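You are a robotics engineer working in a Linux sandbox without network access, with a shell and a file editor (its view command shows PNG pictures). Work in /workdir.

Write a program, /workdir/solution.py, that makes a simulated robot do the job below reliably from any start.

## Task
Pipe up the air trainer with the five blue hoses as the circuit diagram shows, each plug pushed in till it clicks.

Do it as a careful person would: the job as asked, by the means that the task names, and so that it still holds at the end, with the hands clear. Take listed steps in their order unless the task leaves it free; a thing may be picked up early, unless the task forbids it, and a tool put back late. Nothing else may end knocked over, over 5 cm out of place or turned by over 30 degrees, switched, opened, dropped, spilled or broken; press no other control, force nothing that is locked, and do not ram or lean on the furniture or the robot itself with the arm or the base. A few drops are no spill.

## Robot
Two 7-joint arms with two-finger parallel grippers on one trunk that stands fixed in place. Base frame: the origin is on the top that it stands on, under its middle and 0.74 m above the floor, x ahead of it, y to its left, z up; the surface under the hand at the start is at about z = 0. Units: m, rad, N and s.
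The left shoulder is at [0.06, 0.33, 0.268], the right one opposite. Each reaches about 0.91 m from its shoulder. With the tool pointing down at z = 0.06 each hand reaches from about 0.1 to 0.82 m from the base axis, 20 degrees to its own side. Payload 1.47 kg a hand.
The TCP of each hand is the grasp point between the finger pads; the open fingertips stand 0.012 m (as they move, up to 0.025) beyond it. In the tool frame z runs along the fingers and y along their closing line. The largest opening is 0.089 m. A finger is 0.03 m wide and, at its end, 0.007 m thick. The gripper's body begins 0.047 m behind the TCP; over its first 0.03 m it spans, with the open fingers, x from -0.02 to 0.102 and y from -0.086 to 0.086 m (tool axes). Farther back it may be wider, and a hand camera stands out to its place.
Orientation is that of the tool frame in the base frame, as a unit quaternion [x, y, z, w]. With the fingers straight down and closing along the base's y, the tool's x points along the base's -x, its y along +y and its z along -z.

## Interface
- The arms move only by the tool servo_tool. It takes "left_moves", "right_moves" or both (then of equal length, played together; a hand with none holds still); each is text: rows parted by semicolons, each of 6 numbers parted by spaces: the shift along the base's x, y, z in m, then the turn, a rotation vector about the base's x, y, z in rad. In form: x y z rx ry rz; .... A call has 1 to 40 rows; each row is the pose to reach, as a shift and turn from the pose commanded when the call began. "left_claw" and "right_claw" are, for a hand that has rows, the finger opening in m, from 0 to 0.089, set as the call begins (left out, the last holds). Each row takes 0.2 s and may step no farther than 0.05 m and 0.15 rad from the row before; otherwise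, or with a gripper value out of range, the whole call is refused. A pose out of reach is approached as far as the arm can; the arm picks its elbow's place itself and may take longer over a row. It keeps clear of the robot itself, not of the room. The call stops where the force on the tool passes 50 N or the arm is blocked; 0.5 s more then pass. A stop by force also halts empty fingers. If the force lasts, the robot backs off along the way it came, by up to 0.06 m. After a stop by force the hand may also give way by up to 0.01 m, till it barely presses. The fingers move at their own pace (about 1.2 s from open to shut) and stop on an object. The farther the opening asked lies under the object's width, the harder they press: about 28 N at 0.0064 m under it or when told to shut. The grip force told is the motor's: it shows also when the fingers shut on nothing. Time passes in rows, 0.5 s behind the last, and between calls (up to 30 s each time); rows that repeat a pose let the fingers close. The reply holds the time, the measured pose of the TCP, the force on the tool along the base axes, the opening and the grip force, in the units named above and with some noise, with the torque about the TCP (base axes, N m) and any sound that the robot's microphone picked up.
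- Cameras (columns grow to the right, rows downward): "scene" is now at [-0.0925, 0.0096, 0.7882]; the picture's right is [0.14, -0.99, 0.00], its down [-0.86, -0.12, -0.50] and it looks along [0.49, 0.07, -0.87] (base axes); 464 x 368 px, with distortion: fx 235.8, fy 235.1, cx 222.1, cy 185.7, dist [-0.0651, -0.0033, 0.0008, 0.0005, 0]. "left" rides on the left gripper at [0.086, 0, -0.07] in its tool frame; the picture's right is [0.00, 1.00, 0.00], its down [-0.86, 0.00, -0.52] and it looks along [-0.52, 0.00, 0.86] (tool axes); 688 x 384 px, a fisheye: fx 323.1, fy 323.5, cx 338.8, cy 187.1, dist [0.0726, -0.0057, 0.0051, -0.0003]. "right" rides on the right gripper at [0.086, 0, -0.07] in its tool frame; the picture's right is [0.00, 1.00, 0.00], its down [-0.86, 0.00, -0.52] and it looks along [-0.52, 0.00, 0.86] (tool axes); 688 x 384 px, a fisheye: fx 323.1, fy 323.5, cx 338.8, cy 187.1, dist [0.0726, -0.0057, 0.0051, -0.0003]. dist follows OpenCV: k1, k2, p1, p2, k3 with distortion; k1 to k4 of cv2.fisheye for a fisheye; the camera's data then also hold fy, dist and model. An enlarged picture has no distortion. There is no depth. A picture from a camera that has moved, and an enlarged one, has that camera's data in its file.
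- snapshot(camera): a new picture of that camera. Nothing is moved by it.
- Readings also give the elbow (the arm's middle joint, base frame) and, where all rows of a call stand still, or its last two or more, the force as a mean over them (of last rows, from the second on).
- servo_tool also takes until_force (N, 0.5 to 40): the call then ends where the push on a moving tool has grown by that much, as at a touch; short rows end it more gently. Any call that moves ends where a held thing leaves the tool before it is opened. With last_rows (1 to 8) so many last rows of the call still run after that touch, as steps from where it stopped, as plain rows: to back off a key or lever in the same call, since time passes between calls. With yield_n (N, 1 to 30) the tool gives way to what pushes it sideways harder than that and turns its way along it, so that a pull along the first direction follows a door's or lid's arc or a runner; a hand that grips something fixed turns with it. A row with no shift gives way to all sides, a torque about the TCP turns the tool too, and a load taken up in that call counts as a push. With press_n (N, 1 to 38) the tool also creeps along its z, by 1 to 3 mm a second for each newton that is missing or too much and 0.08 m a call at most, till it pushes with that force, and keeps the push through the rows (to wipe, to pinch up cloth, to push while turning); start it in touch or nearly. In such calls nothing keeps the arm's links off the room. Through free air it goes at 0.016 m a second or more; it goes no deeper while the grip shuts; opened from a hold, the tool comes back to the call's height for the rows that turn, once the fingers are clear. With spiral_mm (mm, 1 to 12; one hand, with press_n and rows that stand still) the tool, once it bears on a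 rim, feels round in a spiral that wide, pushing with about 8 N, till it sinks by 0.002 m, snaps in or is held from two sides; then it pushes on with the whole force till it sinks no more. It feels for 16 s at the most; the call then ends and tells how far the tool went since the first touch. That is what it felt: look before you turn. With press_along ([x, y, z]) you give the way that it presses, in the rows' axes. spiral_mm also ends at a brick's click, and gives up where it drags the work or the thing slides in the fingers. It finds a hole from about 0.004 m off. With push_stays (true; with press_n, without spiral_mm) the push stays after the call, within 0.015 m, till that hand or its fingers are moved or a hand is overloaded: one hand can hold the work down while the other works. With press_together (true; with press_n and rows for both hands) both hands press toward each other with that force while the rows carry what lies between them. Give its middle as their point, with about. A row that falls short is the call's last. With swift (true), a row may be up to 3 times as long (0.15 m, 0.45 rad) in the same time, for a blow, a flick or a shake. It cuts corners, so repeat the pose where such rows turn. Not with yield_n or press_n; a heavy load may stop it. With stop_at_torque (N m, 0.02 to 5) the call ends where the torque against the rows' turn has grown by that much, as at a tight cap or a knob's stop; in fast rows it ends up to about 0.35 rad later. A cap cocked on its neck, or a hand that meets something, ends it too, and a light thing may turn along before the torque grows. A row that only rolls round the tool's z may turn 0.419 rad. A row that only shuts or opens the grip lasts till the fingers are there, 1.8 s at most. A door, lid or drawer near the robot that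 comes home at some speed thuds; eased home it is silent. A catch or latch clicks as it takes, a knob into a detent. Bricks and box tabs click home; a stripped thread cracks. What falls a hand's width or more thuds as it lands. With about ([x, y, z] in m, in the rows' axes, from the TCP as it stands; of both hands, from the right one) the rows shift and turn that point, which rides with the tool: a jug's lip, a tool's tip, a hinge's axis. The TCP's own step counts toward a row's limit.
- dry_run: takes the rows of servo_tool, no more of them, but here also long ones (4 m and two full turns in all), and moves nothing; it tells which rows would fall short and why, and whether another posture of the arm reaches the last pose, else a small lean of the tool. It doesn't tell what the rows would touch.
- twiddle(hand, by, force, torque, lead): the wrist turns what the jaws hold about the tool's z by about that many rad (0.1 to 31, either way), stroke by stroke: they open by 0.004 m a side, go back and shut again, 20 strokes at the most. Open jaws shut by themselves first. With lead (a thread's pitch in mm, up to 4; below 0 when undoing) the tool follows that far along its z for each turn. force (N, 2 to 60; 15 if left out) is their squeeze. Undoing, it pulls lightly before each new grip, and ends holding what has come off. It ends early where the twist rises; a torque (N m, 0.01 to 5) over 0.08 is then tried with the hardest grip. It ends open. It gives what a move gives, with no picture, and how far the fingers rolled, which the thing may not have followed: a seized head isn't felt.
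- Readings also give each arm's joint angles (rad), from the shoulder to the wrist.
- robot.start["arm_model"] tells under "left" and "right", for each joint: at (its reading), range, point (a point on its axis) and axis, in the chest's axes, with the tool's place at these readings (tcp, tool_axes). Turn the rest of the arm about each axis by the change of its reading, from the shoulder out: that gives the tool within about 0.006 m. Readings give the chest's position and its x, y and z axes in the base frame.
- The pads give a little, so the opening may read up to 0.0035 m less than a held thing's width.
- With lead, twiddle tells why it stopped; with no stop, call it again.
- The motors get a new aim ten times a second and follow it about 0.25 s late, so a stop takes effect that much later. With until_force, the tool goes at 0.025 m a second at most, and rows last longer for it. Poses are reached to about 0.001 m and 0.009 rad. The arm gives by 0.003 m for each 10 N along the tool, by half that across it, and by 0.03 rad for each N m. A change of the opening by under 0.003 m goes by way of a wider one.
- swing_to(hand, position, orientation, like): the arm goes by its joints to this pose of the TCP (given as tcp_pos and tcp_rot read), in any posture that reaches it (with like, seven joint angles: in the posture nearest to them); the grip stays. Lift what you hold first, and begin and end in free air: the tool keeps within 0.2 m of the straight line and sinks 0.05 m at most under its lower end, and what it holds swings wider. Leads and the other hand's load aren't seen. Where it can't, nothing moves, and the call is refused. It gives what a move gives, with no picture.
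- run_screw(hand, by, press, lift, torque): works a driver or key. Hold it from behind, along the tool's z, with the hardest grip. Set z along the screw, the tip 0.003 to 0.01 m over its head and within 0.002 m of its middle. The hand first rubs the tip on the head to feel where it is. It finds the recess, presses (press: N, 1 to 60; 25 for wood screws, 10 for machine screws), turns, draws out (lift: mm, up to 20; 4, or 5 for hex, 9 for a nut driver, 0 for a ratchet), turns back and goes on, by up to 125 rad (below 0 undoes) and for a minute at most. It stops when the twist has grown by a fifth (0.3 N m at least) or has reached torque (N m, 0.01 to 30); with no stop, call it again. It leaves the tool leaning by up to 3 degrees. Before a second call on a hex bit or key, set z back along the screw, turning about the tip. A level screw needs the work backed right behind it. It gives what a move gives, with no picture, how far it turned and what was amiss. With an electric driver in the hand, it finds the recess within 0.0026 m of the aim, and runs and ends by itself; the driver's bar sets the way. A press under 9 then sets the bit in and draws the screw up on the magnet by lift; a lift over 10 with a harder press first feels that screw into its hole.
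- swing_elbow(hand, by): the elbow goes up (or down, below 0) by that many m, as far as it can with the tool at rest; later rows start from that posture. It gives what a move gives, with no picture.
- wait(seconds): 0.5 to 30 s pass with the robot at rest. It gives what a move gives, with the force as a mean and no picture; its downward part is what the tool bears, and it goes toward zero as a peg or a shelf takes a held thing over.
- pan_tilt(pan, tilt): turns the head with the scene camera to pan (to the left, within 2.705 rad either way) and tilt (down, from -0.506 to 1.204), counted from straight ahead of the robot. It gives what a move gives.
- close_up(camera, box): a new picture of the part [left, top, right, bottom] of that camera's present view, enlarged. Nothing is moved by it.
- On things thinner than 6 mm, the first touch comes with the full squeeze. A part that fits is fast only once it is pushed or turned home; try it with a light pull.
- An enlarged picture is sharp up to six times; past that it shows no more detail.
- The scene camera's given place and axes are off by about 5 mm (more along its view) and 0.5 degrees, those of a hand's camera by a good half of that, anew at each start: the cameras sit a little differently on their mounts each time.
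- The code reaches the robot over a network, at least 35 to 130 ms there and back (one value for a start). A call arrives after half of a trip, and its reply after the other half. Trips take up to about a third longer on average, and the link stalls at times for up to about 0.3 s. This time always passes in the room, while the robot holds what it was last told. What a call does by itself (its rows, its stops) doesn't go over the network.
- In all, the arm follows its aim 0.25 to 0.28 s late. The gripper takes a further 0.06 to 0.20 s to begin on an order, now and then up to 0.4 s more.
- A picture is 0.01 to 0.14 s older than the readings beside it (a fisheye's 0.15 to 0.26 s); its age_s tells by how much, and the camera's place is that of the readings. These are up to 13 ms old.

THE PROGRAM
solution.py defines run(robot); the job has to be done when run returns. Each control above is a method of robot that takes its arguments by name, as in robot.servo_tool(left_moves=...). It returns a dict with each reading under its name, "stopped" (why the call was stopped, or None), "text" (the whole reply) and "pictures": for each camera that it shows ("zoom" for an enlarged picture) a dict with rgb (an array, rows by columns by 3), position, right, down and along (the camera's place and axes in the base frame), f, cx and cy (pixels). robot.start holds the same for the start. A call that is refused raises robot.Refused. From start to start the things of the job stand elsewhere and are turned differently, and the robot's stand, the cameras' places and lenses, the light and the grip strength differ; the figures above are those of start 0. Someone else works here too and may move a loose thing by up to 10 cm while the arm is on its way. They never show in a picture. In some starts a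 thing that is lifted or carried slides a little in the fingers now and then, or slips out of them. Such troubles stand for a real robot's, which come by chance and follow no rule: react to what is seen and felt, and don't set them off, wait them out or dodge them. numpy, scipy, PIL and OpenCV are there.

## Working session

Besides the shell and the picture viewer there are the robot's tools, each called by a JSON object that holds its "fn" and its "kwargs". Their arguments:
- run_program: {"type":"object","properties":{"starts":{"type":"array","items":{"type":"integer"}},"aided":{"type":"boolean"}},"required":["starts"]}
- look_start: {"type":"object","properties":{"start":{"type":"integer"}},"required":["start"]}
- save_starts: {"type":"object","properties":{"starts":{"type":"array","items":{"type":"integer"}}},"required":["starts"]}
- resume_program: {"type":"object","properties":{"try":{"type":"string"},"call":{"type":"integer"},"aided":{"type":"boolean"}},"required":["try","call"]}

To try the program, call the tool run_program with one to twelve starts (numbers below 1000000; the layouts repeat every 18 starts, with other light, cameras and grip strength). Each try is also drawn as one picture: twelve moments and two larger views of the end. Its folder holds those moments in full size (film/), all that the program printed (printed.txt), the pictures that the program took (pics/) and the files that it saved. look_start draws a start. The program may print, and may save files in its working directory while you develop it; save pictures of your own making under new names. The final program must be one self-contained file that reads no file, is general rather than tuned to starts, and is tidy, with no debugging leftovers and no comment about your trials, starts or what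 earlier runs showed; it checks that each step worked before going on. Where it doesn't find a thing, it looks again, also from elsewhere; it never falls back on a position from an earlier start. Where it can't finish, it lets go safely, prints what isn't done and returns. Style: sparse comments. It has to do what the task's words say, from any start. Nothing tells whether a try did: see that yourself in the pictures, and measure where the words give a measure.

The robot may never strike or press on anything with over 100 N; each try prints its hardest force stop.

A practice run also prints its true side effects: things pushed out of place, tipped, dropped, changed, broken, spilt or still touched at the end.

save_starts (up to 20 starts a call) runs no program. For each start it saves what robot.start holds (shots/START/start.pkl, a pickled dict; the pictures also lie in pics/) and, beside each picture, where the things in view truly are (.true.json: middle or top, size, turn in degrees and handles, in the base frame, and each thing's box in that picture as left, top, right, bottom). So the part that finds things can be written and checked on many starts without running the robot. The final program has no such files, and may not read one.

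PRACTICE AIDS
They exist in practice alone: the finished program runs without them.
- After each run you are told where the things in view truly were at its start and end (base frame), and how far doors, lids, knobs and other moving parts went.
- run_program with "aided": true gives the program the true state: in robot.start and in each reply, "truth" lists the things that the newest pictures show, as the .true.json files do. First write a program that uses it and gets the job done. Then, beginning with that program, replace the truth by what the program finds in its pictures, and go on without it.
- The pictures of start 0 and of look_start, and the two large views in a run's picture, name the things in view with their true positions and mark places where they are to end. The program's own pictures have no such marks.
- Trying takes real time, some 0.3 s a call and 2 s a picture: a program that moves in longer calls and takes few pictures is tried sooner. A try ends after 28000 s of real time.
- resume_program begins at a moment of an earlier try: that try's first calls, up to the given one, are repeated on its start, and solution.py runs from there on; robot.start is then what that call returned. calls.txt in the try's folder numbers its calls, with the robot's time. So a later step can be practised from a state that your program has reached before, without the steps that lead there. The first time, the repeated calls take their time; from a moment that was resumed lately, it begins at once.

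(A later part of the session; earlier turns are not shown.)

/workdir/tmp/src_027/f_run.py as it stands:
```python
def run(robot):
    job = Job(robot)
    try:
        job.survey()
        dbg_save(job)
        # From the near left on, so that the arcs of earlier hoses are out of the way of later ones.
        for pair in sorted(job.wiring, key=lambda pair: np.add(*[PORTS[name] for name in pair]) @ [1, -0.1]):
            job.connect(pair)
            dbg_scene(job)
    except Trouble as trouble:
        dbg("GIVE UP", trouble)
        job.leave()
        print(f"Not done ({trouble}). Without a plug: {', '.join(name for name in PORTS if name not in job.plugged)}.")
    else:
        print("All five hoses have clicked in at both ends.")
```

```bash
cd /workdir; sed -n 1,400p src/e_job.py
```

```text
# ---------------------------------------------------------------- the job

# The plug in the tool's frame: across the fingers by its nut, or sticking out of them by its sleeve.
BY_NUT = pose(np.diag([1.0, -1, -1]), [-0.0155, 0, FINGER_END + 0.0006 - PLUG_R])
BY_SLEEVE = pose(turn([0, 0.35 - np.pi / 2, 0]) @ BY_NUT[:3, :3], [0.006, 0, FINGER_END]) @ flat_pose(0.0055, 0, 0)
EMPTY = 0.0009
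TRIES, SEARCHES, ROUNDS, LONGEST = 6, 3, 24, 4500

# A hose held by its upright plug: how far aside its other end hangs, and at what height that meets the table.
# Lowered slowly, the end brushes the table and stops swinging.
HANG_ASIDE, TOUCH_Z, TOUCH_STEP = 0.025, 0.295, 0.0025
TAUT, ARCH = 0.26, 0.19

GENTLY = {"until_force": 6, "step": 0.004}
LEANS = (0, 0.3, -0.3, 0.55, -0.55)
FINGER_ENDS = [[x, y, FINGER_END] for x in (-0.015, 0, 0.015) for y in np.linspace(-0.016, 0.016, 5)]

# A hand's views of the trainer: the aim (ahead, outward), the camera's place from there, and the picture's top.
LOOKS = [(-0.04, 0.0, 0.15, 0.17, np.pi), (0.03, 0.06, -0.11, 0.1, np.pi), (0.02, -0.06, 0.09, 0.1, np.pi),
         (-0.05, 0.0, 0.0, 0.12, -np.pi / 2), (0.0, 0.05, 0.0, -0.02, np.pi / 2)]


def hears(text, sound):
    return any("heard" in line and sound in line for line in text.splitlines())


def is_plug(width):
    return 0.008 < width < 0.0135


def tool_for(plug, grip):
    return plug @ inverse(grip)


def backed(tool, by):
    return shifted(tool, -by * tool[:3, 2])


def upright(point, z, camera_side, grip=BY_SLEEVE):
    """The tool that holds a plug by its sleeve, tip down, over point."""
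    return tool_for(pose(axes(heading(camera_side), -UP), [point[0], point[1], z]), grip)


def pinching(tube, flip, lean):
    """The tool with the lowest edge of its fingers' ends at a frame whose x runs along a tube."""
    return (shifted(tube, UP * 0.003 * abs(lean)) @ flat_pose(0, 0, flip) @ pose(turn([0, lean, 0]), [0, 0, 0])
            @ pose(BY_NUT[:3, :3], [-0.012 * np.sign(lean), 0, FINGER_END]))


def pointing_down(point, z, camera_side):
    """The tool with its fingers' ends at height z over point."""
    return pose(axes(-UP, heading(camera_side)), [point[0], point[1], z + FINGER_END])


def corners(frame, half):
    return carry(frame, [[a * half[0], b * half[1], 0] for a in (-1, 1) for b in (-1, 1)])


def around(frame, size):
    return frame[:3, 3] + size * np.vstack([np.eye(3), -np.eye(3)])


def fan(middle, step, count):
    return [middle + step * k for k in sorted(range(-count, count + 1), key=abs)]


class Loose:
    """A plug that lies on the table, with the course of its hose."""

    def __init__(self, room, tones, plug, all_plugs):
        self.room, self.tones, self.plug, self.course = room, tones, plug, tones.follow(plug)
        self.all_plugs = np.vstack([carry(other, [[-SLEEVE, 0, 0], [0, 0, 0], [TIP, 0, 0]]) for other in all_plugs])
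        self.whole = abs(len(self.course) * TRACE_STEP - HOSE_LENGTH) < 0.02
        along, beside = np.arange(0.002, 0.032, 0.002), np.arange(0.0105, 0.019, 0.002)
        self.hemmed = (tones.clutter(plug, along, [*beside, *-beside])
                       or tones.clutter(plug, along, [-0.005, 0, 0.005], ["hose"]))

    def pinches(self, places):
        """(cost, tool, plug) for pinching the tube at these distances, with the plug as if the tube ran straight."""
        for place, flip, lean in itertools.product(places, (0, np.pi), LEANS):
            i = round(place / TRACE_STEP)
            if i + 2 < len(self.course) and self.room.off_edge(self.course[i]) > 0.015:
                tube = flat_pose(*self.course[i, :2], bearing(self.course[i - 2] - self.course[i + 2]), 0.0003)
                xs = np.linspace(-1, 1, 11) * (0.008 if lean else 0.015)
                crowded = self.tones.clutter(tube, xs, [-0.014, -0.011, -0.008, 0.008, 0.011, 0.014])
                by_plug = np.all(np.abs(carry(inverse(tube), self.all_plugs)) < 0.024, axis=1).any()
                cost = 3 * crowded + 5 * by_plug + 6 * abs(lean) + (not self.whole) + 10 * abs(place - places[0])
                yield cost, pinching(tube, flip, lean), tube @ flat_pose(place + SLEEVE, 0, 0)


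class Strand:
    """A hose traced in space, from unseen metres behind its loose plug on, among the points of others."""

    def __init__(self, room, course, unseen, others):
        self.room, self.course, self.unseen, self.others = room, course, unseen, others

    def pinches(self, places):
        """As for a hose on the table."""
        plugs = plug_top(port_points(self.room.board))
        for place, flip, lean in itertools.product(places, (0, np.pi), LEANS):
            i = round((place - self.unseen) / TRACE_STEP)
            if not 2 <= i < len(self.course) - 2:
                continue
            point, along = self.course[i], unit(self.course[i - 2] - self.course[i + 2])
            tube = flat_pose(*point[:2], bearing(along), point[2])
            tool = pinching(shifted(tube, -UP * 0.008), flip, lean)
            ends = carry(tool, FINGER_ENDS)
            rise = max((self.room.ground(ends) + 0.0003 - ends[:, 2]).max(), 0)
            tool = shifted(tool, UP * rise)
            off_plugs = cKDTree(plugs).query(carry(tool, HAND_BALLS[:, :3]))[0] - HAND_BALLS[:, 3]
            if rise < 0.008 and abs(along[2]) < 0.75 and off_plugs.min() > 0.002:
                others = np.vstack([self.others, self.course[:max(i - 7, 0)], self.course[i + 8:]])
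                crowded = np.all(np.abs(carry(inverse(tool), others)) < [0.018, 0.018, 0.028], axis=1).any()
                cost = 4 * crowded + 3 * abs(lean) + abs(along[2]) + 20 * abs(place - places[0])
                yield cost, tool, tube @ flat_pose(place + SLEEVE, 0, 0)


class Job:
    def __init__(self, robot):
        self.robot, self.readings, self.room = robot, robot.start, None
        self.arms = {name: Arm(self, name) for name in SIDES}
        self.arms["left"].other, self.arms["right"].other = self.arms["right"], self.arms["left"]
        self.wiring, self.plugged, self.first_sight = [], set(), None
        self.strewn = {name: np.zeros((0, 3)) for name in SIDES}
        self.stock = dict.fromkeys(SIDES, 1)
        self.anchor, self.loose_end = None, None
        self.popped, self.searches = False, 0
        self.missed, self.relaid = [], []

    def call(self, tool, **arguments):
        try:
            reply = getattr(self.robot, tool)(**arguments)
        except self.robot.Refused as refusal:
            dbg("refused", tool, refusal)
            raise Trouble(f"{tool} was refused: {refusal}") from None
        dbg_reply(self, tool, reply)
        if "left_tcp_pos" in reply:
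            self.readings = reply
        self.popped |= hears(reply["text"], "pop")
        return reply

    @property
    def ports(self):
        return dict(zip(PORTS, port_points(self.room.board)))

    def arm_at(self, point):
        return self.arms["left" if point[1] > self.room.board[1, 3] else "right"]

    def home(self, arm):
        y = min(0.40, self.room.left - 0.15) if arm.side > 0 else -0.42
        return pose(axes(-UP, [0, -arm.side, 0]), [0.30, y, 0.40])

    def park(self, arm):
        home = self.home(arm)
        if gap(arm.pose, home)[0] > 0.01:
            arm.travel(home, *[shifted(home, [x, y * arm.side, z]) for z in (0, 0.12) for x in (0, -0.08, 0.1)
                               for y in (0.07, 0.14)])

    # -------- looking round

    def scene_zoom(self, points):
        wide = View(self.call("snapshot", camera="scene")["pictures"]["scene"])
        uv = wide.project(points)
        box = np.clip([uv.min(0), uv.max(0)], 0, wide.rgb.shape[1::-1]).astype(int)
        return View(self.call("close_up", camera="scene", box=box.ravel().tolist())["pictures"]["zoom"])

    def see_table(self):
        self.room = Room(find_table(View(self.call("snapshot", camera="scene")["pictures"]["scene"])))

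    def survey(self):
        for arm in self.arms.values():
            here = arm.pose
            arm.go(shifted(here, [min(0.38 - here[0, 3], 0), 0, 0.40 - here[2, 3]]), claw=0.0)
        for pan, tilt in ((0.0, 1.0), (0.15, 0.85), (-0.15, 0.9), (0.0, 1.15), (0.0, 0.7)):
            self.call("pan_tilt", pan=pan, tilt=tilt)
            try:
                self.see_table()
                for arm in self.arms.values():
                    self.park(arm)
                self.see_table()
            except Trouble:
                continue
            room = self.room
            middle = (room.left + room.right) / 2
            room.board = find_board(self.scene_zoom(corners(flat_pose(0.28, middle, 0, PORT_Z), (0.22, 0.26))),
                                    (0.28, middle))
            guess = flat_pose(room.far - 0.23, middle, 0)
            diagram = read_diagram(self.scene_zoom(corners(diagram_face(guess), (0.19, 0.3))), guess)
            dbg("survey look", pan, tilt, room.board is not None, diagram is not None)
            if room.board is not None and diagram is not None:
                room.card, self.wiring = diagram
                return self.calibrate()
        raise Trouble("the trainer or its diagram is not in view")

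    def face(self, arm, spot, offset, top):
        """Brings the hand's camera to spot + offset, so that spot shows clear of the fingers; False if it cannot."""
        short = 0.2 * np.linalg.norm(offset)
        tools = [looking_from(spot + offset + heading(side) * aside, spot - heading(side) * short, heading(side))
                 for side in fan(top, 0.4, 5) for aside in (0, 0.06)]
        try:
            arm.travel(*tools, margin=0.02)
        except NoWay:
            return False
        return True

    def calibrate(self):
        """Measures the ports' places and the hand cameras' mounts together."""
        middle = self.room.board[:3, 3] + UP * PORT_Z
        sightings = []
        for higher in (0, 0.04, 0.08):
            for arm in self.arms.values():
                out = bearing(middle - arm.chain.shoulder)
                for aside, height, swing in ((0.1, 0.27, 1.7), (0.0, 0.21, 0.0), (-0.1, 0.25, -1.5)):
                    if self.face(arm, middle, np.array([0, aside * arm.side, height + higher]), out + swing * arm.side):
                        view = arm.look(corners(shifted(self.room.board, UP * PORT_Z), (0.1, 0.16)))
                        pixels = sight_ports(view, self.room.board)
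                        sightings += [(arm.name, arm.pose, view.picture, pixels)] * (len(pixels) > 2)
                self.park(arm)
            if all(sum(sighting[0] == name for sighting in sightings) > 1 for name in SIDES):
                board, mounts, miss = fit_survey(sightings, self.room.board)
                dbg("survey", [len(s[3]) for s in sightings], board[:2, 3], bearing(board[:3, 0]), miss)
                if miss < 1:
                    self.room.board = board
                    for name, mount in mounts.items():
                        self.arms[name].mount = mount
                    return
        raise Trouble("the ports could not be measured")

    def watch_trainer(self):
        """With the arms parked: notes where the trainer stands, should it have been moved."""
        view = self.scene_zoom(corners(shifted(self.room.board, UP * PORT_Z), (0.2, 0.28)))
        self.first_sight = self.first_sight or (view, self.room.board)
        board = track_board(*self.first_sight, view, self.room.board)
        if board is not None and np.abs(port_points(board) - port_points(self.room.board)).max() > 0.002:
            dbg("MOVED", board[:2, 3])
            self.room.board = board

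    def inspect(self):
        """Looks the trainer over with both hands, and notes the plugs that have come out."""
        views = []
        for arm in self.arms.values():
            self.park(arm.other)
            for x, out, ahead, aside, top in LOOKS:
                spot = self.room.board[:3, 3] + [x, out * arm.side, 0.07]
                if self.face(arm, spot, np.array([ahead, aside * arm.side, 0.35]), top * arm.side):
                    views.append(arm.look())
        self.park(arm)
        if len(views) < 4:
            raise Trouble("the trainer could not be looked over")
        thicket = Thicket(views)
        out = {name for name in self.plugged if thicket.is_open(self.ports[name])}
        dbg_inspect(self, views, out)
        self.plugged -= out
        if any(out & set(pair) and self.plugged.isdisjoint(pair) for pair in self.wiring):
            self.searches = SEARCHES
        self.popped = False
        return thicket

    def without_finished(self):
        """The trainer's hoses, with those that are plugged in at both ends blotted out."""
        thicket = self.inspect()
        for pair in filter(self.plugged.issuperset, self.wiring):
            thicket.learn(*[self.ports[name] for name in pair])
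        return thicket

    def loose_in(self, tones, spot, half):
        room = self.room
        plugs = [plug for plug in tones.plugs(spot, half)
                 if room.off_board(plug[:3, 3]) > 0 and room.off_edge(plug[:3, 3]) > -0.03]
        found = [Loose(room, tones, plug, plugs) for plug in plugs]
        return [loose for loose in found if len(loose.course) > 5]

    def scan(self, arm, x=0.28, inward=0.22):
        """The plugs that lie on the arm's side of the table; notes where hoses take up room there."""
        y = (self.room.left if arm.side > 0 else self.room.right) - arm.side * inward
        top = UP[[0, 2, 1]] * arm.side
        eye = np.array([x, y, 0.38])
        arm.travel(*[looking_from(eye + [dx, 0, 0], eye * FLAT + [dx, 0, 0], top) for dx in (0, 0.05, 0.1)])
        tones = Tones(arm.look())
        found = self.loose_in(tones, (x + 0.05, y), (0.4, 0.28))
        sheet = Sheet(tones.view, flat_pose(x + 0.05, y, 0, HOSE_R), (0.4, 0.26), 0.003)
        blue = sheet.points[sheet.seen & (tones.read("hose", sheet.points) > 0.7)]
        blue = blue[(self.room.off_edge(blue) > 0) & (self.room.off_board(blue) > 0.02)]
        self.strewn[arm.name] = np.vstack([blue, *[carry(loose.plug, [[-0.01, 0, 0], [TIP, 0, 0]]) for loose in found]])
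        self.stock[arm.name] = len(found)
        dbg("scan", arm.name, len(blue), [(l.plug[:2, 3], round(np.degrees(bearing(l.plug[:3, 0]))), len(l.course), int(l.hemmed)) for l in found])
        return found

    def elbow_room(self, points):
        """How far points on the table lie from hoses, furniture and edges."""
        room = self.room
        hoses = cKDTree(np.vstack([[[9, 9, 9]], *self.strewn.values()])).query(points)[0]
        feet = [np.linalg.norm((points - foot) * FLAT, axis=-1) - 0.07
                for foot in ([-0.02, 0, 0], *[arm.chain.shoulder for arm in self.arms.values()])]
        furniture = [room.off_board(points), room.off_card(points), room.off_edge(points) - 0.03]
        return np.min([hoses, *furniture, *feet], axis=0)

    def forget(self, course):
        """Frees the room of a hose that is lifted, and of its plugs."""
        plugs = [end + unit(end - inner) * far for end, inner in (course[[0, 2]], course[[-1, -3]])
                 for far in (0.02, 0.04)]
        own = cKDTree(np.vstack([course, plugs]))
        self.strewn = {name: points[own.query(points)[0] > 0.012] for name, points in self.strewn.items()}

    # -------- handling

    def reaches(self, arm, tool, margin=0.008):
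        """Whether the hand can come down onto tool along its fingers."""
        return arm.posture(backed(tool, 0.08), tool, margin=margin, with_other=False) is not None

    def pickable(self, arm, plug, margin=0.008):
        return self.reaches(arm, tool_for(plug, BY_NUT), margin)

    def untried(self, tool):
        return all(gap(tool, other)[0] > 0.008 or gap(tool, other)[1] > 0.2 for other in self.missed)

    def hover(self, arm, tool, opening):
        try:
            arm.travel(backed(tool, 0.08), then=[tool])
        except NoWay:
            self.missed.append(tool)
            raise
        arm.move(backed(tool, 0.08), claw=opening, rest=1)

    def close_on(self, arm, tool, plug, least):
        """Comes down onto a hose and grips it."""
        touched = arm.move(backed(tool, 0.003), until_force=6, rest=2)["stopped"]
        if gap(arm.pose, tool)[0] < (0.006 if touched else 0.015):
            arm.move(tool, until_force=6, step=0.001, rest=1)
        short = gap(arm.pose, tool)[0]
        width = arm.grip(0.0) if short < 0.005 else 0.0
        dbg("picked", width, short, (arm.pose - tool)[:3, 3] * 1000, "F", arm.reading("ft_force"), arm.reading("torque"), "wall", arm.off_wall(arm.reading("elbow")[1]), "clear", arm.clearance(arm.joints), "Q", arm.joints.round(2))
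        if not least < width < 0.0135:
            self.missed.append(tool)
            raise Trouble(f"the {arm.name} fingers missed the hose at {np.round(tool[:2, 3], 2)}")
        arm.held = inverse(tool) @ plug

    def ready(self, arm, found):
        """The one of the plugs found that lies best for a grip by its nut, or None."""
        for loose in sorted(found, key=lambda loose: (loose.hemmed, not loose.whole)):
            if self.untried(tool_for(loose.plug, BY_NUT)) and self.pickable(arm, loose.plug):
                return loose
        return None

    def pick(self, arm, loose):
        """Grips a plug by its nut; False if a close look shows it gone or hemmed in."""
        tool = tool_for(loose.plug, BY_NUT)
        self.hover(arm, tool, 0.024)
        seen = [near for near in self.loose_in(Tones(arm.look(around(loose.plug, 0.07))), tool[:3, 3], (0.05, 0.05))
                if gap(near.plug, loose.plug)[0] < 0.012 and gap(near.plug, loose.plug)[1] < 0.4]
        dbg("pick", arm.name, loose.plug[:2, 3], [(n.plug[:2, 3], np.degrees(bearing(n.plug[:3, 0])), n.hemmed) for n in seen])
        if not seen or seen[0].hemmed:
            self.missed.append(tool)
            arm.move(claw=0.0)
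            return False
        self.close_on(arm, tool_for(seen[0].plug, BY_NUT), seen[0].plug, 0.008)
        self.forget(loose.course)
        return True

    def pinch(self, found, places):
        """Grips the tube of one of the hoses found and lifts it a little; the arm that did, or None."""
        options = [(cost + 10 * max(arm.side * (self.room.board[1, 3] - tool[1, 3]), 0), arm, tool, plug, hose)
                   for hose in found for cost, tool, plug in hose.pinches(places) for arm in self.arms.values()]
        for _, arm, tool, plug, hose in sorted(options, key=lambda option: option[0]):
            if self.untried(tool) and self.reaches(arm, tool, 0.003):
                dbg("pinch", type(hose).__name__, arm.name, tool[:3, 3], tool[:3, 2], gap(tool, plug)[0])
                self.park(arm.other)
                self.hover(arm, tool, 0.016)
                self.close_on(arm, tool, plug, EMPTY)
                self.missed.append(tool)
                self.forget(hose.course)
                arm.go(backed(tool, 0.05), **GENTLY)
                return arm
        return None

    def lift(self, arm, height, **pace):
        """Raises the fingers to height, and away from the table's edges."""
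        room, here = self.room, arm.pose[:3, 3]
        to = np.clip(here, [0.22, room.right + 0.15, height + FINGER_END], [0.55, room.left - 0.15, 1])
        arm.glide(shifted(arm.pose, UP * min(to[2] - here[2], 0.08)), shifted(arm.pose, to - here), **pace)

    def let_go(self, arm, opening=0.03):
        """Opens the fingers and shuts them above any arch of a hose; where one clings, slips out of it sideways."""
        arm.held = arm.leash = None
        top = FINGER_END + ARCH + PLUG_TOP * (self.room.off_board(arm.pose[:3, 3]) < 0.1)
        for aside in (0, np.pi, np.pi / 2, -np.pi / 2, 0):
            arm.grip(opening)
            rises = [shifted(arm.pose, UP * by) for by in np.linspace(max(top - arm.pose[2, 3], 0.02), 0.02, 6)]
            raised = next((frame for frame in rises if arm.spares_wall(frame, arm.joints)), rises[-1])
            if not arm.move(raised, until_force=4)["stopped"]:
                if arm.grip(0.0) < EMPTY:
                    return
                dbg("CAUGHT", arm.width)
                arm.grip(opening)
            dbg_snag(self, arm, aside)
            arm.move(shifted(arm.pose, -UP * 0.005), until_force=4)
            arm.move(shifted(arm.pose, heading(bearing(arm.pose[:3, 0]) + aside) * 0.07), until_force=4)
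        raise Trouble(f"a hose clings to the {arm.name} hand")

    def lay_out(self, arm):
```

```bash
cd /workdir; sed -n 400,770p src/e_job.py; cat src/f_run.py
```

```text
    def lay_out(self, arm):
        """Trails a hose that the hand holds into a free lane, so that its plugs lie ready."""
        place = max(arm.overhang - SLEEVE, 0)
        hang, across = max(place, HOSE_LENGTH - place) + 0.015, place > 0.05
        room, lanes = self.room, []
        by_trainer = room.off_board(arm.pose[:3, 3]) < 0.1
        over = 0.12 if by_trainer else 0.04
        self.lift(arm, hang + over, **GENTLY)
        if by_trainer:
            aside = np.clip(room.board[1, 3] + arm.side * 0.3, -0.35, 0.35) - arm.pose[1, 3]
            arm.glide(shifted(arm.pose, [0, aside, 0]), **GENTLY)
        for x, out, way in itertools.product(np.arange(0.2, 0.66, 0.03), np.arange(0.24, 0.52, 0.03),
                                             np.arange(0, 2 * np.pi, np.pi / 6)):
            start = np.array([x, room.board[1, 3] + arm.side * out, 0])
            wide = heading(way + np.pi / 2) * (0.04 if across else 0.01)
            lanes.append((way, [start + heading(way) * ahead + wide * side
                                for ahead in np.linspace(-0.02, hang * 0.8, 6) for side in (-1, 0, 1)]))
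        free = self.elbow_room(np.array([lane for _, lane in lanes]))
        score = np.minimum(free[:, :6].min(1), 0.07) + 0.5 * np.minimum(free.min(1), 0.04)
        for i in np.argsort(-score)[:400]:
            way, lane = lanes[i]
            if not all(self.pickable(arm, flat_pose(*spot[:2], way + np.pi, PLUG_R), 0.02) for spot in lane[0:6:2]):
                continue
            for side in (way + np.pi / 2, way - np.pi / 2) if across else (way,):
                start = lane[1] + heading(way) * 0.02
                top, low, touch = (pointing_down(start, hang + more, side) for more in (over, 0.02, -0.03))
                end = pointing_down(start + heading(way) * hang * 0.85, 0.03, side)
                path = [touch, shifted(between(touch, end, 0.6), UP * 0.02), end]
                after = [*path, shifted(end, -UP * 0.03), shifted(end, UP * 0.12)]
                if arm.posture(top, *after, margin=0.008) is not None:
                    dbg("lane", start, np.degrees(way), score[i])
                    arm.travel(top, then=after)
                    arm.go(low, rest=4)
                    arm.go(touch, step=TOUCH_STEP)
                    arm.go(*path[1:], step=0.02)
                    return self.set_down(arm)
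        raise Trouble("there is no room to lay the hose")

    def lay_beside(self, arm):
        """Lays the end of the half-plugged hose that the hand holds beside the trainer."""
        anchor, out = self.ports[self.anchor], max(0.27 - arm.overhang, 0.04)
        arm.leash, high = None, 0.09 + 0.7 * out
        rise = anchor * FLAT + UP * (high + FINGER_END) - arm.pose[:3, 3]
        if rise[2] > 0.02:
            arm.glide(shifted(arm.pose, rise * [0.6, 0.6, 1]), **GENTLY)
        for picker, askew in itertools.product((arm, arm.other), (0.6, 1.8, 3.0)):
            for _, way, _ in itertools.islice(self.landings(picker, [self.anchor], [TAUT]), 8):
                for side in fan(way if arm.held[0, 0] > 0 else way + np.pi, askew / 2, 2):
                    path = [pointing_down(anchor + heading(way) * out * share, z, side)
                            for share, z in ((0.45, high), (0.85, 0.1 + 0.3 * out), (1, 0.1))]
                    half = between(arm.pose, path[0], 0.5)
                    for midway in (half, pose(turn(UP * np.pi) @ half[:3, :3], half[:3, 3])):
                        if arm.is_free([midway, *path], arm.joints, min(arm.clearance(arm.joints) - 0.003, 0)):
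                            dbg("lay beside", arm.name, way, out, wrap(side - way), arm.held[0, 0])
                            arm.go(midway, *path, until_force=6, step=0.015)
                            self.loose_end = anchor * FLAT + heading(way) * TAUT
                            self.relaid.append(way)
                            return self.set_down(arm)
        raise Trouble("there is no room to lay the hose's loose end")

    def set_down(self, arm):
        """Lowers the fingers to the table, or as near to the trainer as is safe, and lets go."""
        balls = carry(arm.pose, HAND_BALLS[:, :3])
        drops = [drop for drop in np.arange(arm.pose[2, 3] - FINGER_END - 0.003, 0, -0.005)
                 if self.room.clearance(balls - UP * drop, HAND_BALLS[:, 3], PLATE_Z) > 0.012]
        arm.move(shifted(arm.pose, -UP * max(drops, default=0)), until_force=4, step=0.004)
        self.let_go(arm)

    def meet(self, giver, spots, ways):
        """Brings the giver's plug to one of the spots, and the other hand behind it."""
        taker = giver.other
        for way, spot in itertools.product(ways, spots):
            plug = pose(turn(UP * way) @ turn([0, 0.52, 0]), spot)
            taken, given = tool_for(plug, BY_SLEEVE), tool_for(plug, BY_NUT)
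            paths = {giver: [given, backed(given, 0.08)], taker: [backed(taken, 0.07), taken]}
            if all(arm.posture(*path, margin=0.02, with_other=False) is not None for arm, path in paths.items()):
                with contextlib.suppress(NoWay):
                    for arm, path in paths.items():
                        arm.travel(path[0])
                    return
        raise Trouble("there is no room to pass the plug")

    def hand_over(self, giver, spots, ways):
        taker = giver.other
        self.meet(giver, spots, ways)
        for _ in range(3):
            plug = giver.pose @ BY_NUT
            taker.move(backed(tool_for(plug, BY_SLEEVE), 0.07), claw=0.03, rest=2)
            if not is_plug(giver.width):
                break
            views = [arm.look(around(plug, 0.035)) for arm in (giver, taker)]
            seen, score = fit_held(views, plug)
            dbg_held(self, "before", views, plug, seen, score)
            offset = inverse(plug) @ seen
            if score < 1.2 and np.linalg.norm(offset[:3, 3]) > 0.004:
                raise Trouble("the plug has turned in the fingers")
            # The taker follows the plug only as far as leaves room for the giver's hand.
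            too_deep, too_steep = max(offset[0, 3], 0), max(turn_of(offset[:3, :3])[1] - 0.1, 0)
            tool = tool_for(seen @ pose(turn([0, -too_steep, 0]), [-too_deep, 0, 0]), BY_SLEEVE)
            taker.go(backed(tool, 0.03), rest=2)
            taker.go(backed(tool, 0.002), until_force=6, rest=1)
            taker.settle_on(tool)
            width = taker.grip(0.0)
            dbg("taken", width, carry(inverse(tool), taker.pose[:3, 3]) * 1000)
            if is_plug(width):
                taker.held, taker.leash = inverse(tool) @ seen, giver.leash
                giver.held = giver.leash = None
                giver.grip(0.03)
                giver.go(backed(giver.pose, 0.08))
                giver.move(claw=0.0)
                return self.park(giver)
            taker.grip(0.03)
        raise Trouble("the plug did not pass from hand to hand")

    def push_in(self, arm, port, camera_side):
        """Pushes the held plug down into a port, feeling for the mouth if need be; whether it clicked."""
        push = arm.move(upright(port, SEATED_Z - 0.006, camera_side, arm.held), until_force=14, step=0.004)
        dbg_push("pushed", arm, port, push)
        for _ in range(2):
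            if hears(push["text"], "snap") or not is_plug(arm.width):
                break
            height = (arm.pose @ arm.held)[2, 3]
            if height > SEATED_Z + 0.007:
                push = arm.move(rest=3, press_n=22, spiral_mm=4, press_along=[0, 0, -1])
            elif height > SEATED_Z - 0.004:
                push = arm.move(shifted(arm.pose, -UP * 0.01), until_force=22, step=0.002)
            dbg_push("again", arm, port, push)
        return hears(push["text"], "snap")

    def insert(self, arm, name, camera_side):
        port = self.ports[name]
        hover = upright(port, PORT_Z + TIP + 0.008, camera_side, arm.held)
        for _ in range(3):
            arm.go(hover, rest=2)
            arm.settle_on(hover)
            if self.push_in(arm, port, camera_side):
                # A hand that gives way after a stop can draw the plug up a little.
                arm.move(rest=4, press_n=16, press_along=[0, 0, -1])
                dbg_push("insert " + name, arm, port, None)
                self.plugged.add(name)
                self.anchor = name if self.anchor is None else None
                return self.let_go(arm, 0.024)
            arm.move(shifted(arm.pose, UP * 0.03), step=0.01)
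            if not is_plug(arm.width):
                break
        self.searches = 1
        raise Trouble(f"the plug did not click into {name}")

    def landings(self, arm, names, distances):
        """(port, way, distance) for a hose's loose end to lie beside the trainer, ready for the arm; best first."""
        options = []
        for name, way, far in itertools.product(names, arm.side * np.arange(0.4, 2.9, 0.1), distances):
            rests = min(far, TAUT)
            strip = self.ports[name] * FLAT + heading(way) * np.array([[rests - 0.03], [far], [far + 0.04]])
            free, off = self.elbow_room(strip).min(), self.room.off_board(strip[0])
            if off > 0.01:
                in_vain = sum(abs(way - other) < 0.25 for other in self.relaid)
                awkward = 0.3 * (TAUT - rests) + 0.04 * max(abs(way) - 1.7, 0) + 0.015 * in_vain
                options.append((min(free, 0.05) + 0.2 * min(off, 0.1) - awkward, name, way, far))
        for _, name, way, far in sorted(options, key=lambda option: -option[0]):
            spots = [self.ports[name] + heading(way + aside) * min(far, TAUT) for aside in (-0.12, 0.12)]
            if all(self.pickable(arm, flat_pose(*spot[:2], way, PLUG_R), 0.012) for spot in spots):
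                yield name, way, far

    def approach(self, arm, pair):
        """(port, camera side, path) for the arm to land a hose's loose end and bring its plug over a port."""
        for count in (1, 3):
            for name, way, far in itertools.islice(self.landings(arm, pair, (0.28, 0.25, 0.22, 0.19)), 12 * count):
                port = self.ports[name]
                for side in fan(way + np.pi, 0.35, count):
                    over = port + heading(way) * (far + HANG_ASIDE) + heading(side) * HANG_ASIDE
                    path = [upright(over, TOUCH_Z + more, side) for more in (0.125, 0.025, -0.03)]
                    path += [upright(port, z, side) for z in (max(0.4 - far, 0.135), SEATED_Z)]
                    if arm.posture(*path) is not None:
                        dbg("approach", arm.name, name, way, far, wrap(side - way - np.pi))
                        self.loose_end = port * FLAT + heading(way) * min(far, TAUT)
                        return name, side, path
        raise Trouble("there is no room for the hose's loose end")

    def fetch(self, giver):
        """Picks up a plug on the giver's side, first of a hose by the table's edge; False if none is in reach."""
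        for _ in range(TRIES + 3):
            self.park(giver.other)
            found = self.scan(giver) or self.scan(giver, 0.5, 0.3)
            for group in ([loose for loose in found if self.room.off_edge(loose.course).min() < 0.01], found):
                loose = self.ready(giver, group)
                arm = giver if loose else self.pinch(group, fan(HOSE_LENGTH / 2, TRACE_STEP, 27))
                if arm is not None:
                    break
            else:
                return False
            if loose is None:
                self.lay_out(arm)
            elif self.pick(giver, loose):
                self.stock[giver.name] -= 2
                return True
        raise Trouble("no plug came to lie ready")

    def first_end(self, pair):
        middle = np.mean([PORTS[name][1] for name in pair])
        for giver in sorted(self.arms.values(), key=lambda arm: (self.stock[arm.name] <= 0, arm.side * middle)):
            taker = giver.other
            self.park(giver)
            self.scan(taker)
            if self.fetch(giver):
                break
        else:
            self.searches = SEARCHES
            self.missed.clear()
            raise Trouble("no loose hose lies within reach")
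        self.lift(giver, HOSE_LENGTH + 0.04, step=0.03)
        y = np.clip(self.room.board[1, 3] + giver.side * 0.25, -0.25, 0.25)
        spots = [[x, y - giver.side * inward, z]
                 for z in (0.5, 0.44) for inward in (0, 0.05, 0.1) for x in (0.33, 0.38)]
        self.hand_over(giver, spots, fan(giver.side * 1.4, 0.3, 2))
        name, side, path = self.approach(taker, pair)
        taker.travel(shifted(path[0], UP * 0.08), shifted(path[0], UP * 0.04), path[0], then=path)
        taker.go(*path[:2], rest=4)
        taker.go(path[2], step=TOUCH_STEP)
        taker.go(path[3], step=0.02)
        self.insert(taker, name, side)

    def find_loose_end(self):
        """The half-plugged hose's other end, if it lies on the table about where it is thought to."""
        if self.loose_end is None or self.room.off_board(self.loose_end) == 0:
            return None
        way, arm = bearing(self.loose_end - self.ports[self.anchor]), self.arm_at(self.loose_end)
        spot = self.loose_end - heading(way) * 0.07
        self.park(arm.other)
        for height, top in ((0.3, way - arm.side * np.pi / 2), (0.36, np.pi)):
            if self.face(arm, spot, UP * height, top):
                found = {np.linalg.norm(loose.plug[:3, 3] - self.loose_end): loose
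                         for loose in self.loose_in(Tones(arm.look()), spot, (0.25, 0.25))
                         if self.room.off_board(loose.course).min() == 0}
                dbg("loose end", list(found))
                if min(found, default=1) < 0.11:
                    return found[min(found)]
        return None

    def trace_loose_end(self):
        """The half-plugged hose's course in space."""
        thicket = self.without_finished()
        if self.anchor not in self.plugged:
            raise Trouble(f"the plug has come out of {self.anchor}")
        course = thicket.leaving(self.ports[self.anchor])
        dbg("traced", len(course), course[0], dbg_true(self, pose(np.eye(3), course[0])))
        self.loose_end = course[0] * FLAT
        return Strand(self.room, course, HOSE_LENGTH - (len(course) - 1) * TRACE_STEP, thicket.known)

    def take_loose_end(self):
        """Picks up the half-plugged hose's other plug, first laying it ready if need be; the arm that holds it."""
        places = np.arange(0.03, 0.29, 0.01)
        for _ in range(TRIES):
            loose, strand = self.find_loose_end(), None
            if loose is None:
                strand = self.trace_loose_end()
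                loose = self.find_loose_end()
            if loose is not None:
                arm = self.arm_at(loose.plug[:3, 3])
                self.park(arm.other)
                if self.ready(arm, [loose]):
                    if self.pick(arm, loose):
                        return arm
                    continue
            arm = (loose and self.pinch([loose], places[:10])) or self.pinch([strand or self.trace_loose_end()], places)
            if arm is None:
                self.missed.clear()
                raise Trouble("the hose's loose end is out of reach")
            self.lay_beside(arm)
        raise Trouble("the hose's loose end did not come to lie ready")

    def second_end(self, name):
        anchor, port = self.ports[self.anchor], self.ports[name]
        giver = self.take_loose_end()
        taker = giver.other
        way = bearing(giver.pose[:3, 3] - anchor)
        giver.go(shifted(giver.pose, UP * 0.12 - heading(way) * 0.02), step=0.03)
        giver.leash = anchor + UP * 0.04
        spots = [anchor * FLAT + heading(way) * out + UP * 0.22 for out in (0.18, 0.14, 0.1)]
        self.hand_over(giver, spots, fan(way, 0.3, 3))
        for side in fan(bearing(self.room.board[:3, 0]), 0.3, 8):
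            above, seated = (upright(port, z, side) for z in (0.19, SEATED_Z))
            if taker.posture(above, seated, margin=0.008) is not None:
                break
        else:
            raise Trouble(f"{name} is out of reach")
        taker.travel(above, then=[seated])
        self.insert(taker, name, side)

    def connect(self, pair):
        anchor = next(filter(self.plugged.__contains__, pair), None)
        if anchor is None or anchor != self.anchor:
            self.anchor, self.loose_end, self.relaid = anchor, None, []
        if anchor is None:
            self.first_end(pair)
        self.second_end(next(name for name in pair if name != self.anchor))

    def clear_trainer(self):
        """Searches the trainer for a hose that has fallen onto it, and takes that off."""
        self.searches -= 1
        thicket = self.without_finished()
        course = thicket.stray(self.room.board, [self.ports[name] for name in self.plugged])
        dbg("stray", None if course is None else (len(course), course[0], course[-1]))
        if course is not None:
            self.anchor = None
            strand = Strand(self.room, course, (HOSE_LENGTH - len(course) * TRACE_STEP) / 2, thicket.known)
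            arm = self.pinch([strand], fan(HOSE_LENGTH / 2, 0.01, 15))
            if arm is not None:
                self.lay_out(arm)
                self.park(arm)
        self.searches = 0

    def withdraw(self, arm):
        """Puts down what the hand holds and brings it clear."""
        if arm.held is None:
            if gap(arm.pose, self.home(arm))[0] > 0.01:
                self.let_go(arm, min(arm.width + 0.008, 0.03))
        elif arm.width > EMPTY:
            with contextlib.suppress(Trouble):
                self.lay_out(arm) if self.anchor is None else self.lay_beside(arm)
        if arm.held is not None and arm.width > EMPTY:
            self.set_down(arm)
        elif arm.held is not None:
            if self.anchor is None and self.room.off_board(arm.pose[:3, 3]) < 0.2:
                self.searches = SEARCHES
            self.let_go(arm)
        self.park(arm)

    def empty_first(self):
        return sorted(self.arms.values(), key=lambda arm: arm.held is not None)

    def pipe_up(self):
        # From the near left on, so that the arcs of earlier hoses are out of the way of later ones.
        order = sorted(self.wiring, key=lambda pair: np.add(*[PORTS[name] for name in pair]) @ [1, -0.1])
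        troubled, setbacks = False, collections.Counter()
        for _ in range(ROUNDS):
            try:
                for arm in self.empty_first():
                    self.withdraw(arm) if troubled else self.park(arm)
                troubled = False
                self.watch_trainer()
                if self.searches:
                    self.clear_trainer()
                elif self.popped or len(self.plugged) == len(PORTS):
                    self.inspect()
                undone = [pair for pair in order if not self.plugged.issuperset(pair)]
                if not undone:
                    return
                if self.readings["time_s"] > LONGEST:
                    break
                self.connect(min(undone, key=self.plugged.isdisjoint))
            except Trouble as trouble:
                dbg("TROUBLE", trouble)
                setback = (str(trouble), len(self.plugged))
                setbacks[setback] += 1
                if setbacks[setback] > 3:
                    raise
                print(f"Trying again: {trouble}.")
                troubled = True
        raise Trouble("too many tries failed")

    def leave(self):
        for arm in self.empty_first() if self.room else ():
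            with contextlib.suppress(Trouble):
                self.withdraw(arm)


def run(robot):
    job = Job(robot)
    try:
        job.survey()
        dbg_save(job)
        job.pipe_up()
    except Trouble as trouble:
        dbg("GIVE UP", trouble)
        job.leave()
        empty = ", ".join(name for name in PORTS if name not in job.plugged)
        print(f"Not done: {trouble}. " + (f"Without a plug: {empty}." if empty else "The plugs are unchecked."))
    else:
        print("All five hoses have clicked in at both ends.")
```

```bash
cd /workdir; cat t32.py t34.py t27.py dbg.py ed.py; cat lg.sh chk2.py
```

```text
__name__='x'
exec(open('t27.py').read())
np.set_printoptions(precision=2,suppress=True,linewidth=200)
cases=[(112,[0.4339,0.3783,0.0248],[-1.33,0.1,1.18,2.59,-0.2,0.52,-2.28]),
(130,[0.3719,0.3658,0.0282],[-1.44,0.08,1.33,2.46,-0.13,0.96,0.09]),
(148,[0.3868,0.3575,0.0248],[-0.34,-0.01,0.26,2.76,0.01,0.4,-0.06]),
(148,[0.4466,0.3036,0.0248],[-1.21,0.16,1.24,2.54,-0.31,0.57,-2.12]),
(148,[0.4498,0.3075,0.0248],[-1.11,0.13,1.15,2.52,-0.26,0.58,-1.88]),
(166,[0.4808,0.4441,0.0282],[-1.49,0.09,1.33,2.49,-0.7,0.58,-1.54]),
(148,[0.4501,0.3065,0.0248],[-2.02,-0.32,2.14,2.52,0.56,0.52,0.63]),
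(166,[0.4371,0.4082,0.0248],[-2.26,-0.3,2.12,2.54,0.52,0.51,-1.58])]
for s,p,q in cases:
    job=job_of(f'038_start{s}'); arm=job.arms['left']; q=np.array(q)
    T=arm.chain.forward(q)[0]; tool=pose(T[:3,:3],p)
    g=arm.posture(backed(tool,0.08),tool,margin=0)
    if g is None: print(s,'none'); continue
    e=arm.chain.solve(T,g)
    print(s,round(job.room.left,3),'plan',g,round(arm.chain.elbow_y(g),3),'pred',e,round(arm.chain.elbow_y(e),3),'real',q,round(arm.chain.elbow_y(q),3))
print(arm.chain.limits.T, arm.chain.axes, arm.chain.points, arm.chain.zero)
__name__='x'
exec(open('t27.py').read())
np.set_printoptions(precision=2,suppress=True,linewidth=200)
cases=[(112,[0.4339,0.3783,0.0248],[-1.33,0.1,1.18,2.59,-0.2,0.52,-2.28]),
(130,[0.3719,0.3658,0.0282],[-1.44,0.08,1.33,2.46,-0.13,0.96,0.09]),
(148,[0.3868,0.3575,0.0248],[-0.34,-0.01,0.26,2.76,0.01,0.4,-0.06]),
(148,[0.4466,0.3036,0.0248],[-1.21,0.16,1.24,2.54,-0.31,0.57,-2.12]),
(148,[0.4498,0.3075,0.0248],[-1.11,0.13,1.15,2.52,-0.26,0.58,-1.88]),
(166,[0.4808,0.4441,0.0282],[-1.49,0.09,1.33,2.49,-0.7,0.58,-1.54]),
(148,[0.4501,0.3065,0.0248],[-2.02,-0.32,2.14,2.52,0.56,0.52,0.63]),
(166,[0.4371,0.4082,0.0248],[-2.26,-0.3,2.12,2.54,0.52,0.51,-1.58])]
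for s,p,q in cases:
    job=job_of(f'038_start{s}'); arm=job.arms['left']; q=np.array(q)
    T=arm.chain.forward(q)[0]; tool=pose(T[:3,:3],p)
    g=arm.posture(backed(tool,0.08),tool,margin=0)
    if g is None: print(s,'none'); continue
    def run(a,b,q):
        for x in np.linspace(0,1,40)[1:]: q=arm.chain.solve(between(a,b,x),q)
        return q
    e=run(backed(tool,0.08),T,g); b=run(T,backed(tool,0.08),q)
    Y=lambda q:round(arm.chain.elbow_y(q),3)
    print(s,'plan',g[:3],Y(g),'fine',e[:3],Y(e),'real',q[:3],Y(q),'implied start',b[:3],Y(b))
    print('     options',[(o[:3],Y(o),round(arm.clearance(o),3)) for o in arm.postures(backed(tool,0.08))])
# replays the planned inspection swings of a run's layout
import sys
exec(open('sim0.py').read())
dbg=lambda *a:0
def job_of(run):
    s=int(run.split('start')[1])%18
    job,th=setup(s); d=pickle.load(open(f'runs/{run}/survey.pkl','rb'))
    job.room=Room(d['table']); job.room.board=d['board']; job.room.card=d['card']; job.wiring=d['wiring']
    for a in job.arms.values(): a.mount=d['mounts'][a.name]; put(a,job.home(a),a.posture(job.home(a),with_other=False))
    return job
if __name__=='__main__':
    np.set_printoptions(precision=2,suppress=True,linewidth=200)
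    job=job_of(sys.argv[1]); print(job.room.left)
    def sw(self,t,q):
        print(self.name,t[:3,3],q,np.array([job.room.left-self.chain.elbow_y(x) for x in np.linspace(self.joints,q,7)]))
        put(self,t,q); return True
    Arm.swing=sw
    arm=job.arms['left']
    for x, out, ahead, aside, top in LOOKS:
        spot = job.room.board[:3, 3] + [x, out * arm.side, 0.07]
        job.face(arm, spot, np.array([ahead, aside * arm.side, 0.35]), top * arm.side)
    job.park(arm)
import pickle
np.set_printoptions(precision=3, suppress=True, linewidth=200)
LOG = open("log.txt", "w")
STATE = {"n": 0}
def short(v):
    if isinstance(v, (float, np.floating)): return f"{v:.4f}".rstrip("0")
    if isinstance(v, np.ndarray): return "[" + " ".join(short(x) for x in v) + "]"
    if isinstance(v, (list, tuple)): return "(" + ", ".join(short(x) for x in v) + ")"
    return str(v)[:150]
def dbg(*a):
    print(f"#{STATE['n']}", *map(short, a), file=LOG, flush=True)
def dbg_reply(job, tool, reply):
    STATE["n"] += 1
    STATE["job"] = job
    if reply.get("truth"): STATE["truth"] = reply["truth"]["things"] if isinstance(reply["truth"], dict) else reply["truth"]
    heard = [l for l in reply["text"].split("\n") if "heard" in l]
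    if reply.get("stopped") or heard: dbg("   ", tool, reply.get("time_s"), str(reply.get("stopped"))[:70], heard)
def dbg_save(job):
    r = job.room
    pickle.dump({"mounts": {n: a.mount for n, a in job.arms.items()}, "board": r.board, "card": r.card, "table": [r.near, r.far, r.right, r.left], "wiring": job.wiring}, open("survey.pkl", "wb"))
def dbg_true(job, plug):
    t = [x for x in (STATE.get("truth") or []) if x["name"] == "hose plug"]
    if not t: return None
    x = min(t, key=lambda x: np.linalg.norm(np.array(x["centre"]) - plug[:3, 3]))
    return (carry(inverse(plug), x["centre"]) * 1000, x["tilt"], np.degrees(np.arccos(abs(plug[2, 0]))))
def dbg_held(job, what, views, plug, seen, score):
    rel = inverse(plug) @ seen
    dbg("held", what, rel[:3, 3] * 1000, np.degrees(turn_of(rel[:3, :3])[1]), score, "true rel. fit:", dbg_true(job, seen))
    pickle.dump({"views": [(v.picture, pose(v.axes, v.eye)) for v in views], "plug": plug, "seen": seen}, open(f"hand_{STATE['n']:04d}_{what}.pkl", "wb"))
def dbg_after(job, giver, taker):
    plug = taker.pose @ BY_SLEEVE
    views = [arm.look(around(plug, 0.035)) for arm in (giver, taker)]
    dbg_held(job, "after", views, plug, *fit_held(views, plug))
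def dbg_landing(*a): STATE["landing"]=a[-1]
def dbg_snag(job, arm, aside):
    dbg("SNAG", aside, arm.pose[:3, 3], arm.reading("ft_force"), arm.reading("torque"))
def dbg_swing(arm, joints):
    off = np.linalg.norm(arm.chain.balls(joints)[ELBOW] - arm.chain.balls(arm.joints)[ELBOW])
    if off > 0.025: dbg("ELBOW", arm.name, off, joints, arm.joints, arm.job.room.left - arm.chain.balls(arm.joints)[ELBOW, 1])
def dbg_inspect(job, views, out):
    t = [x for x in STATE.get("truth") or [] if "hose" in x["name"]]
    dbg("inspect", len(views), "OUT" if out else "", out)
    pickle.dump({"views": [(v.picture, pose(v.axes, v.eye)) for v in views], "board": job.room.board, "plugged": set(job.plugged), "anchor": job.anchor, "wiring": job.wiring, "truth": t}, open(f"views_{STATE['n']:04d}.pkl", "wb"))
def dbg_push(what, arm, port, push):
    text = "" if push is None or what == "pushed" else " ".join(l for l in push["text"].split("\n") if not l.startswith(("left", "right", "time", "chest", "head")))[:0]
    dbg(what, arm.name, ((arm.pose @ arm.held)[:3, 3] - port) * 1000, arm.reading("ft_force"), "Q", arm.joints.round(2), arm.reading("torque"))
def sub(f,a,b,n=1):
    s=open(f).read(); assert s.count(a)>=1,(f,a); open(f,'w').write(s.replace(a,b) if n==0 else s.replace(a,b,n))
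def cut(f,a,b,new):
    s=open(f).read(); i=s.index(a); j=s.index(b,i) if b else len(s); open(f,'w').write(s[:i]+new+s[j:])
A,B,C,D,E,F=['src/'+n+'.py' for n in ('a_base','b_arm','c_board','d_plugs','e_job','f_run')]
#!/bin/bash
# lg.sh run : compact log
grep -vE "held hover|pushed|picked|taken|force on the tool changed|survey" runs/$1/log.txt | sed -E 's/\(\(?\[/[/g; s/(0\.[0-9]{3})[0-9]/\1/g; s/\)\)?//g; s/true rel. fit:/T/' | cut -c1-${2:-150}
import numpy as np, itertools
exec(open('src/a_base.py').read())
ends={
102:[.381,-.117,.296,-.141,.363,.101,.323,-.044,.31,-.092,.42,.028,.314,.114,.268,.038,.336,.004,.256,-.005],
103:[.318,.024,.413,.157,.311,-.026,.392,.009,.332,.123,.254,.104,.297,.229,.26,.148,.325,.074,.346,.222],
104:[.314,-.255,.386,-.204,.374,-.055,.311,-.205,.307,-.155,.296,-.006,.246,-.009,.227,-.096,.303,-.105,.231,-.141],
105:[.354,-.065,.288,-.123,.326,.083,.279,-.074,.261,.025,.192,-.019,.184,.025,.193,.114,.27,-.025,.242,.123],
106:[.369,-.025,.297,-.075,.359,.125,.294,-.025,.28,.174,.29,.025,.211,.085,.23,.171,.287,.075,.214,.039],
107:[.263,.042,.199,-.109,.204,-.158,.275,-.108,.184,.091,.195,-.059,.134,.087,.115,0,.119,-.045,.191,-.009],
109:[.271,-.08,.185,-.099,.319,.062,.202,-.051,.266,.138,.217,-.004,.167,.082,.218,.154,.233,.043,.153,.039],
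112:[.291,-.153,.351,-.001,.366,-.15,.296,-.203,.205,-.045,.221,.042,.209,-.09,.281,-.053,.271,.046,.286,-.103],
113:[.214,-.161,.3,-.141,.344,.003,.229,-.113,.259,-.018,.178,-.024,.241,.092,.192,.019,.244,-.066,.289,.078],
115:[.187,-.106,.269,-.074,.196,-.056,.294,.074,.134,.025,.213,.042,.18,.149,.142,.07,.23,.141,.204,-.007],
116:[.282,.125,.227,-.029,.302,-.024,.234,-.078,.201,.17,.221,.021,.138,.076,.151,.163,.143,.031,.214,.071],
130:[.351,-.001,.291,-.153,.366,-.15,.295,-.203,.205,-.045,.221,.042,.281,-.053,.209,-.09,.286,-.103,.271,.047]}
N=list(PORTS); M=LAYOUT@[1,1j]
for s,e in ends.items():
    p=np.reshape(e,(10,2))@[1,1j]
    best=min(((np.abs(((M-M.mean())*np.exp(1j*a)+p.mean())[None]-p[:,None]),a) for a in np.arange(-0.6,0.6,0.002)),key=lambda d:d[0].min(1).sum())[0]
    k=best.argmin(1)
    print(s,'max miss mm',round(best.min(1).max()*1000,1),sorted(tuple(sorted((N[k[i]],N[k[i+1]]))) for i in range(0,10,2)))
```

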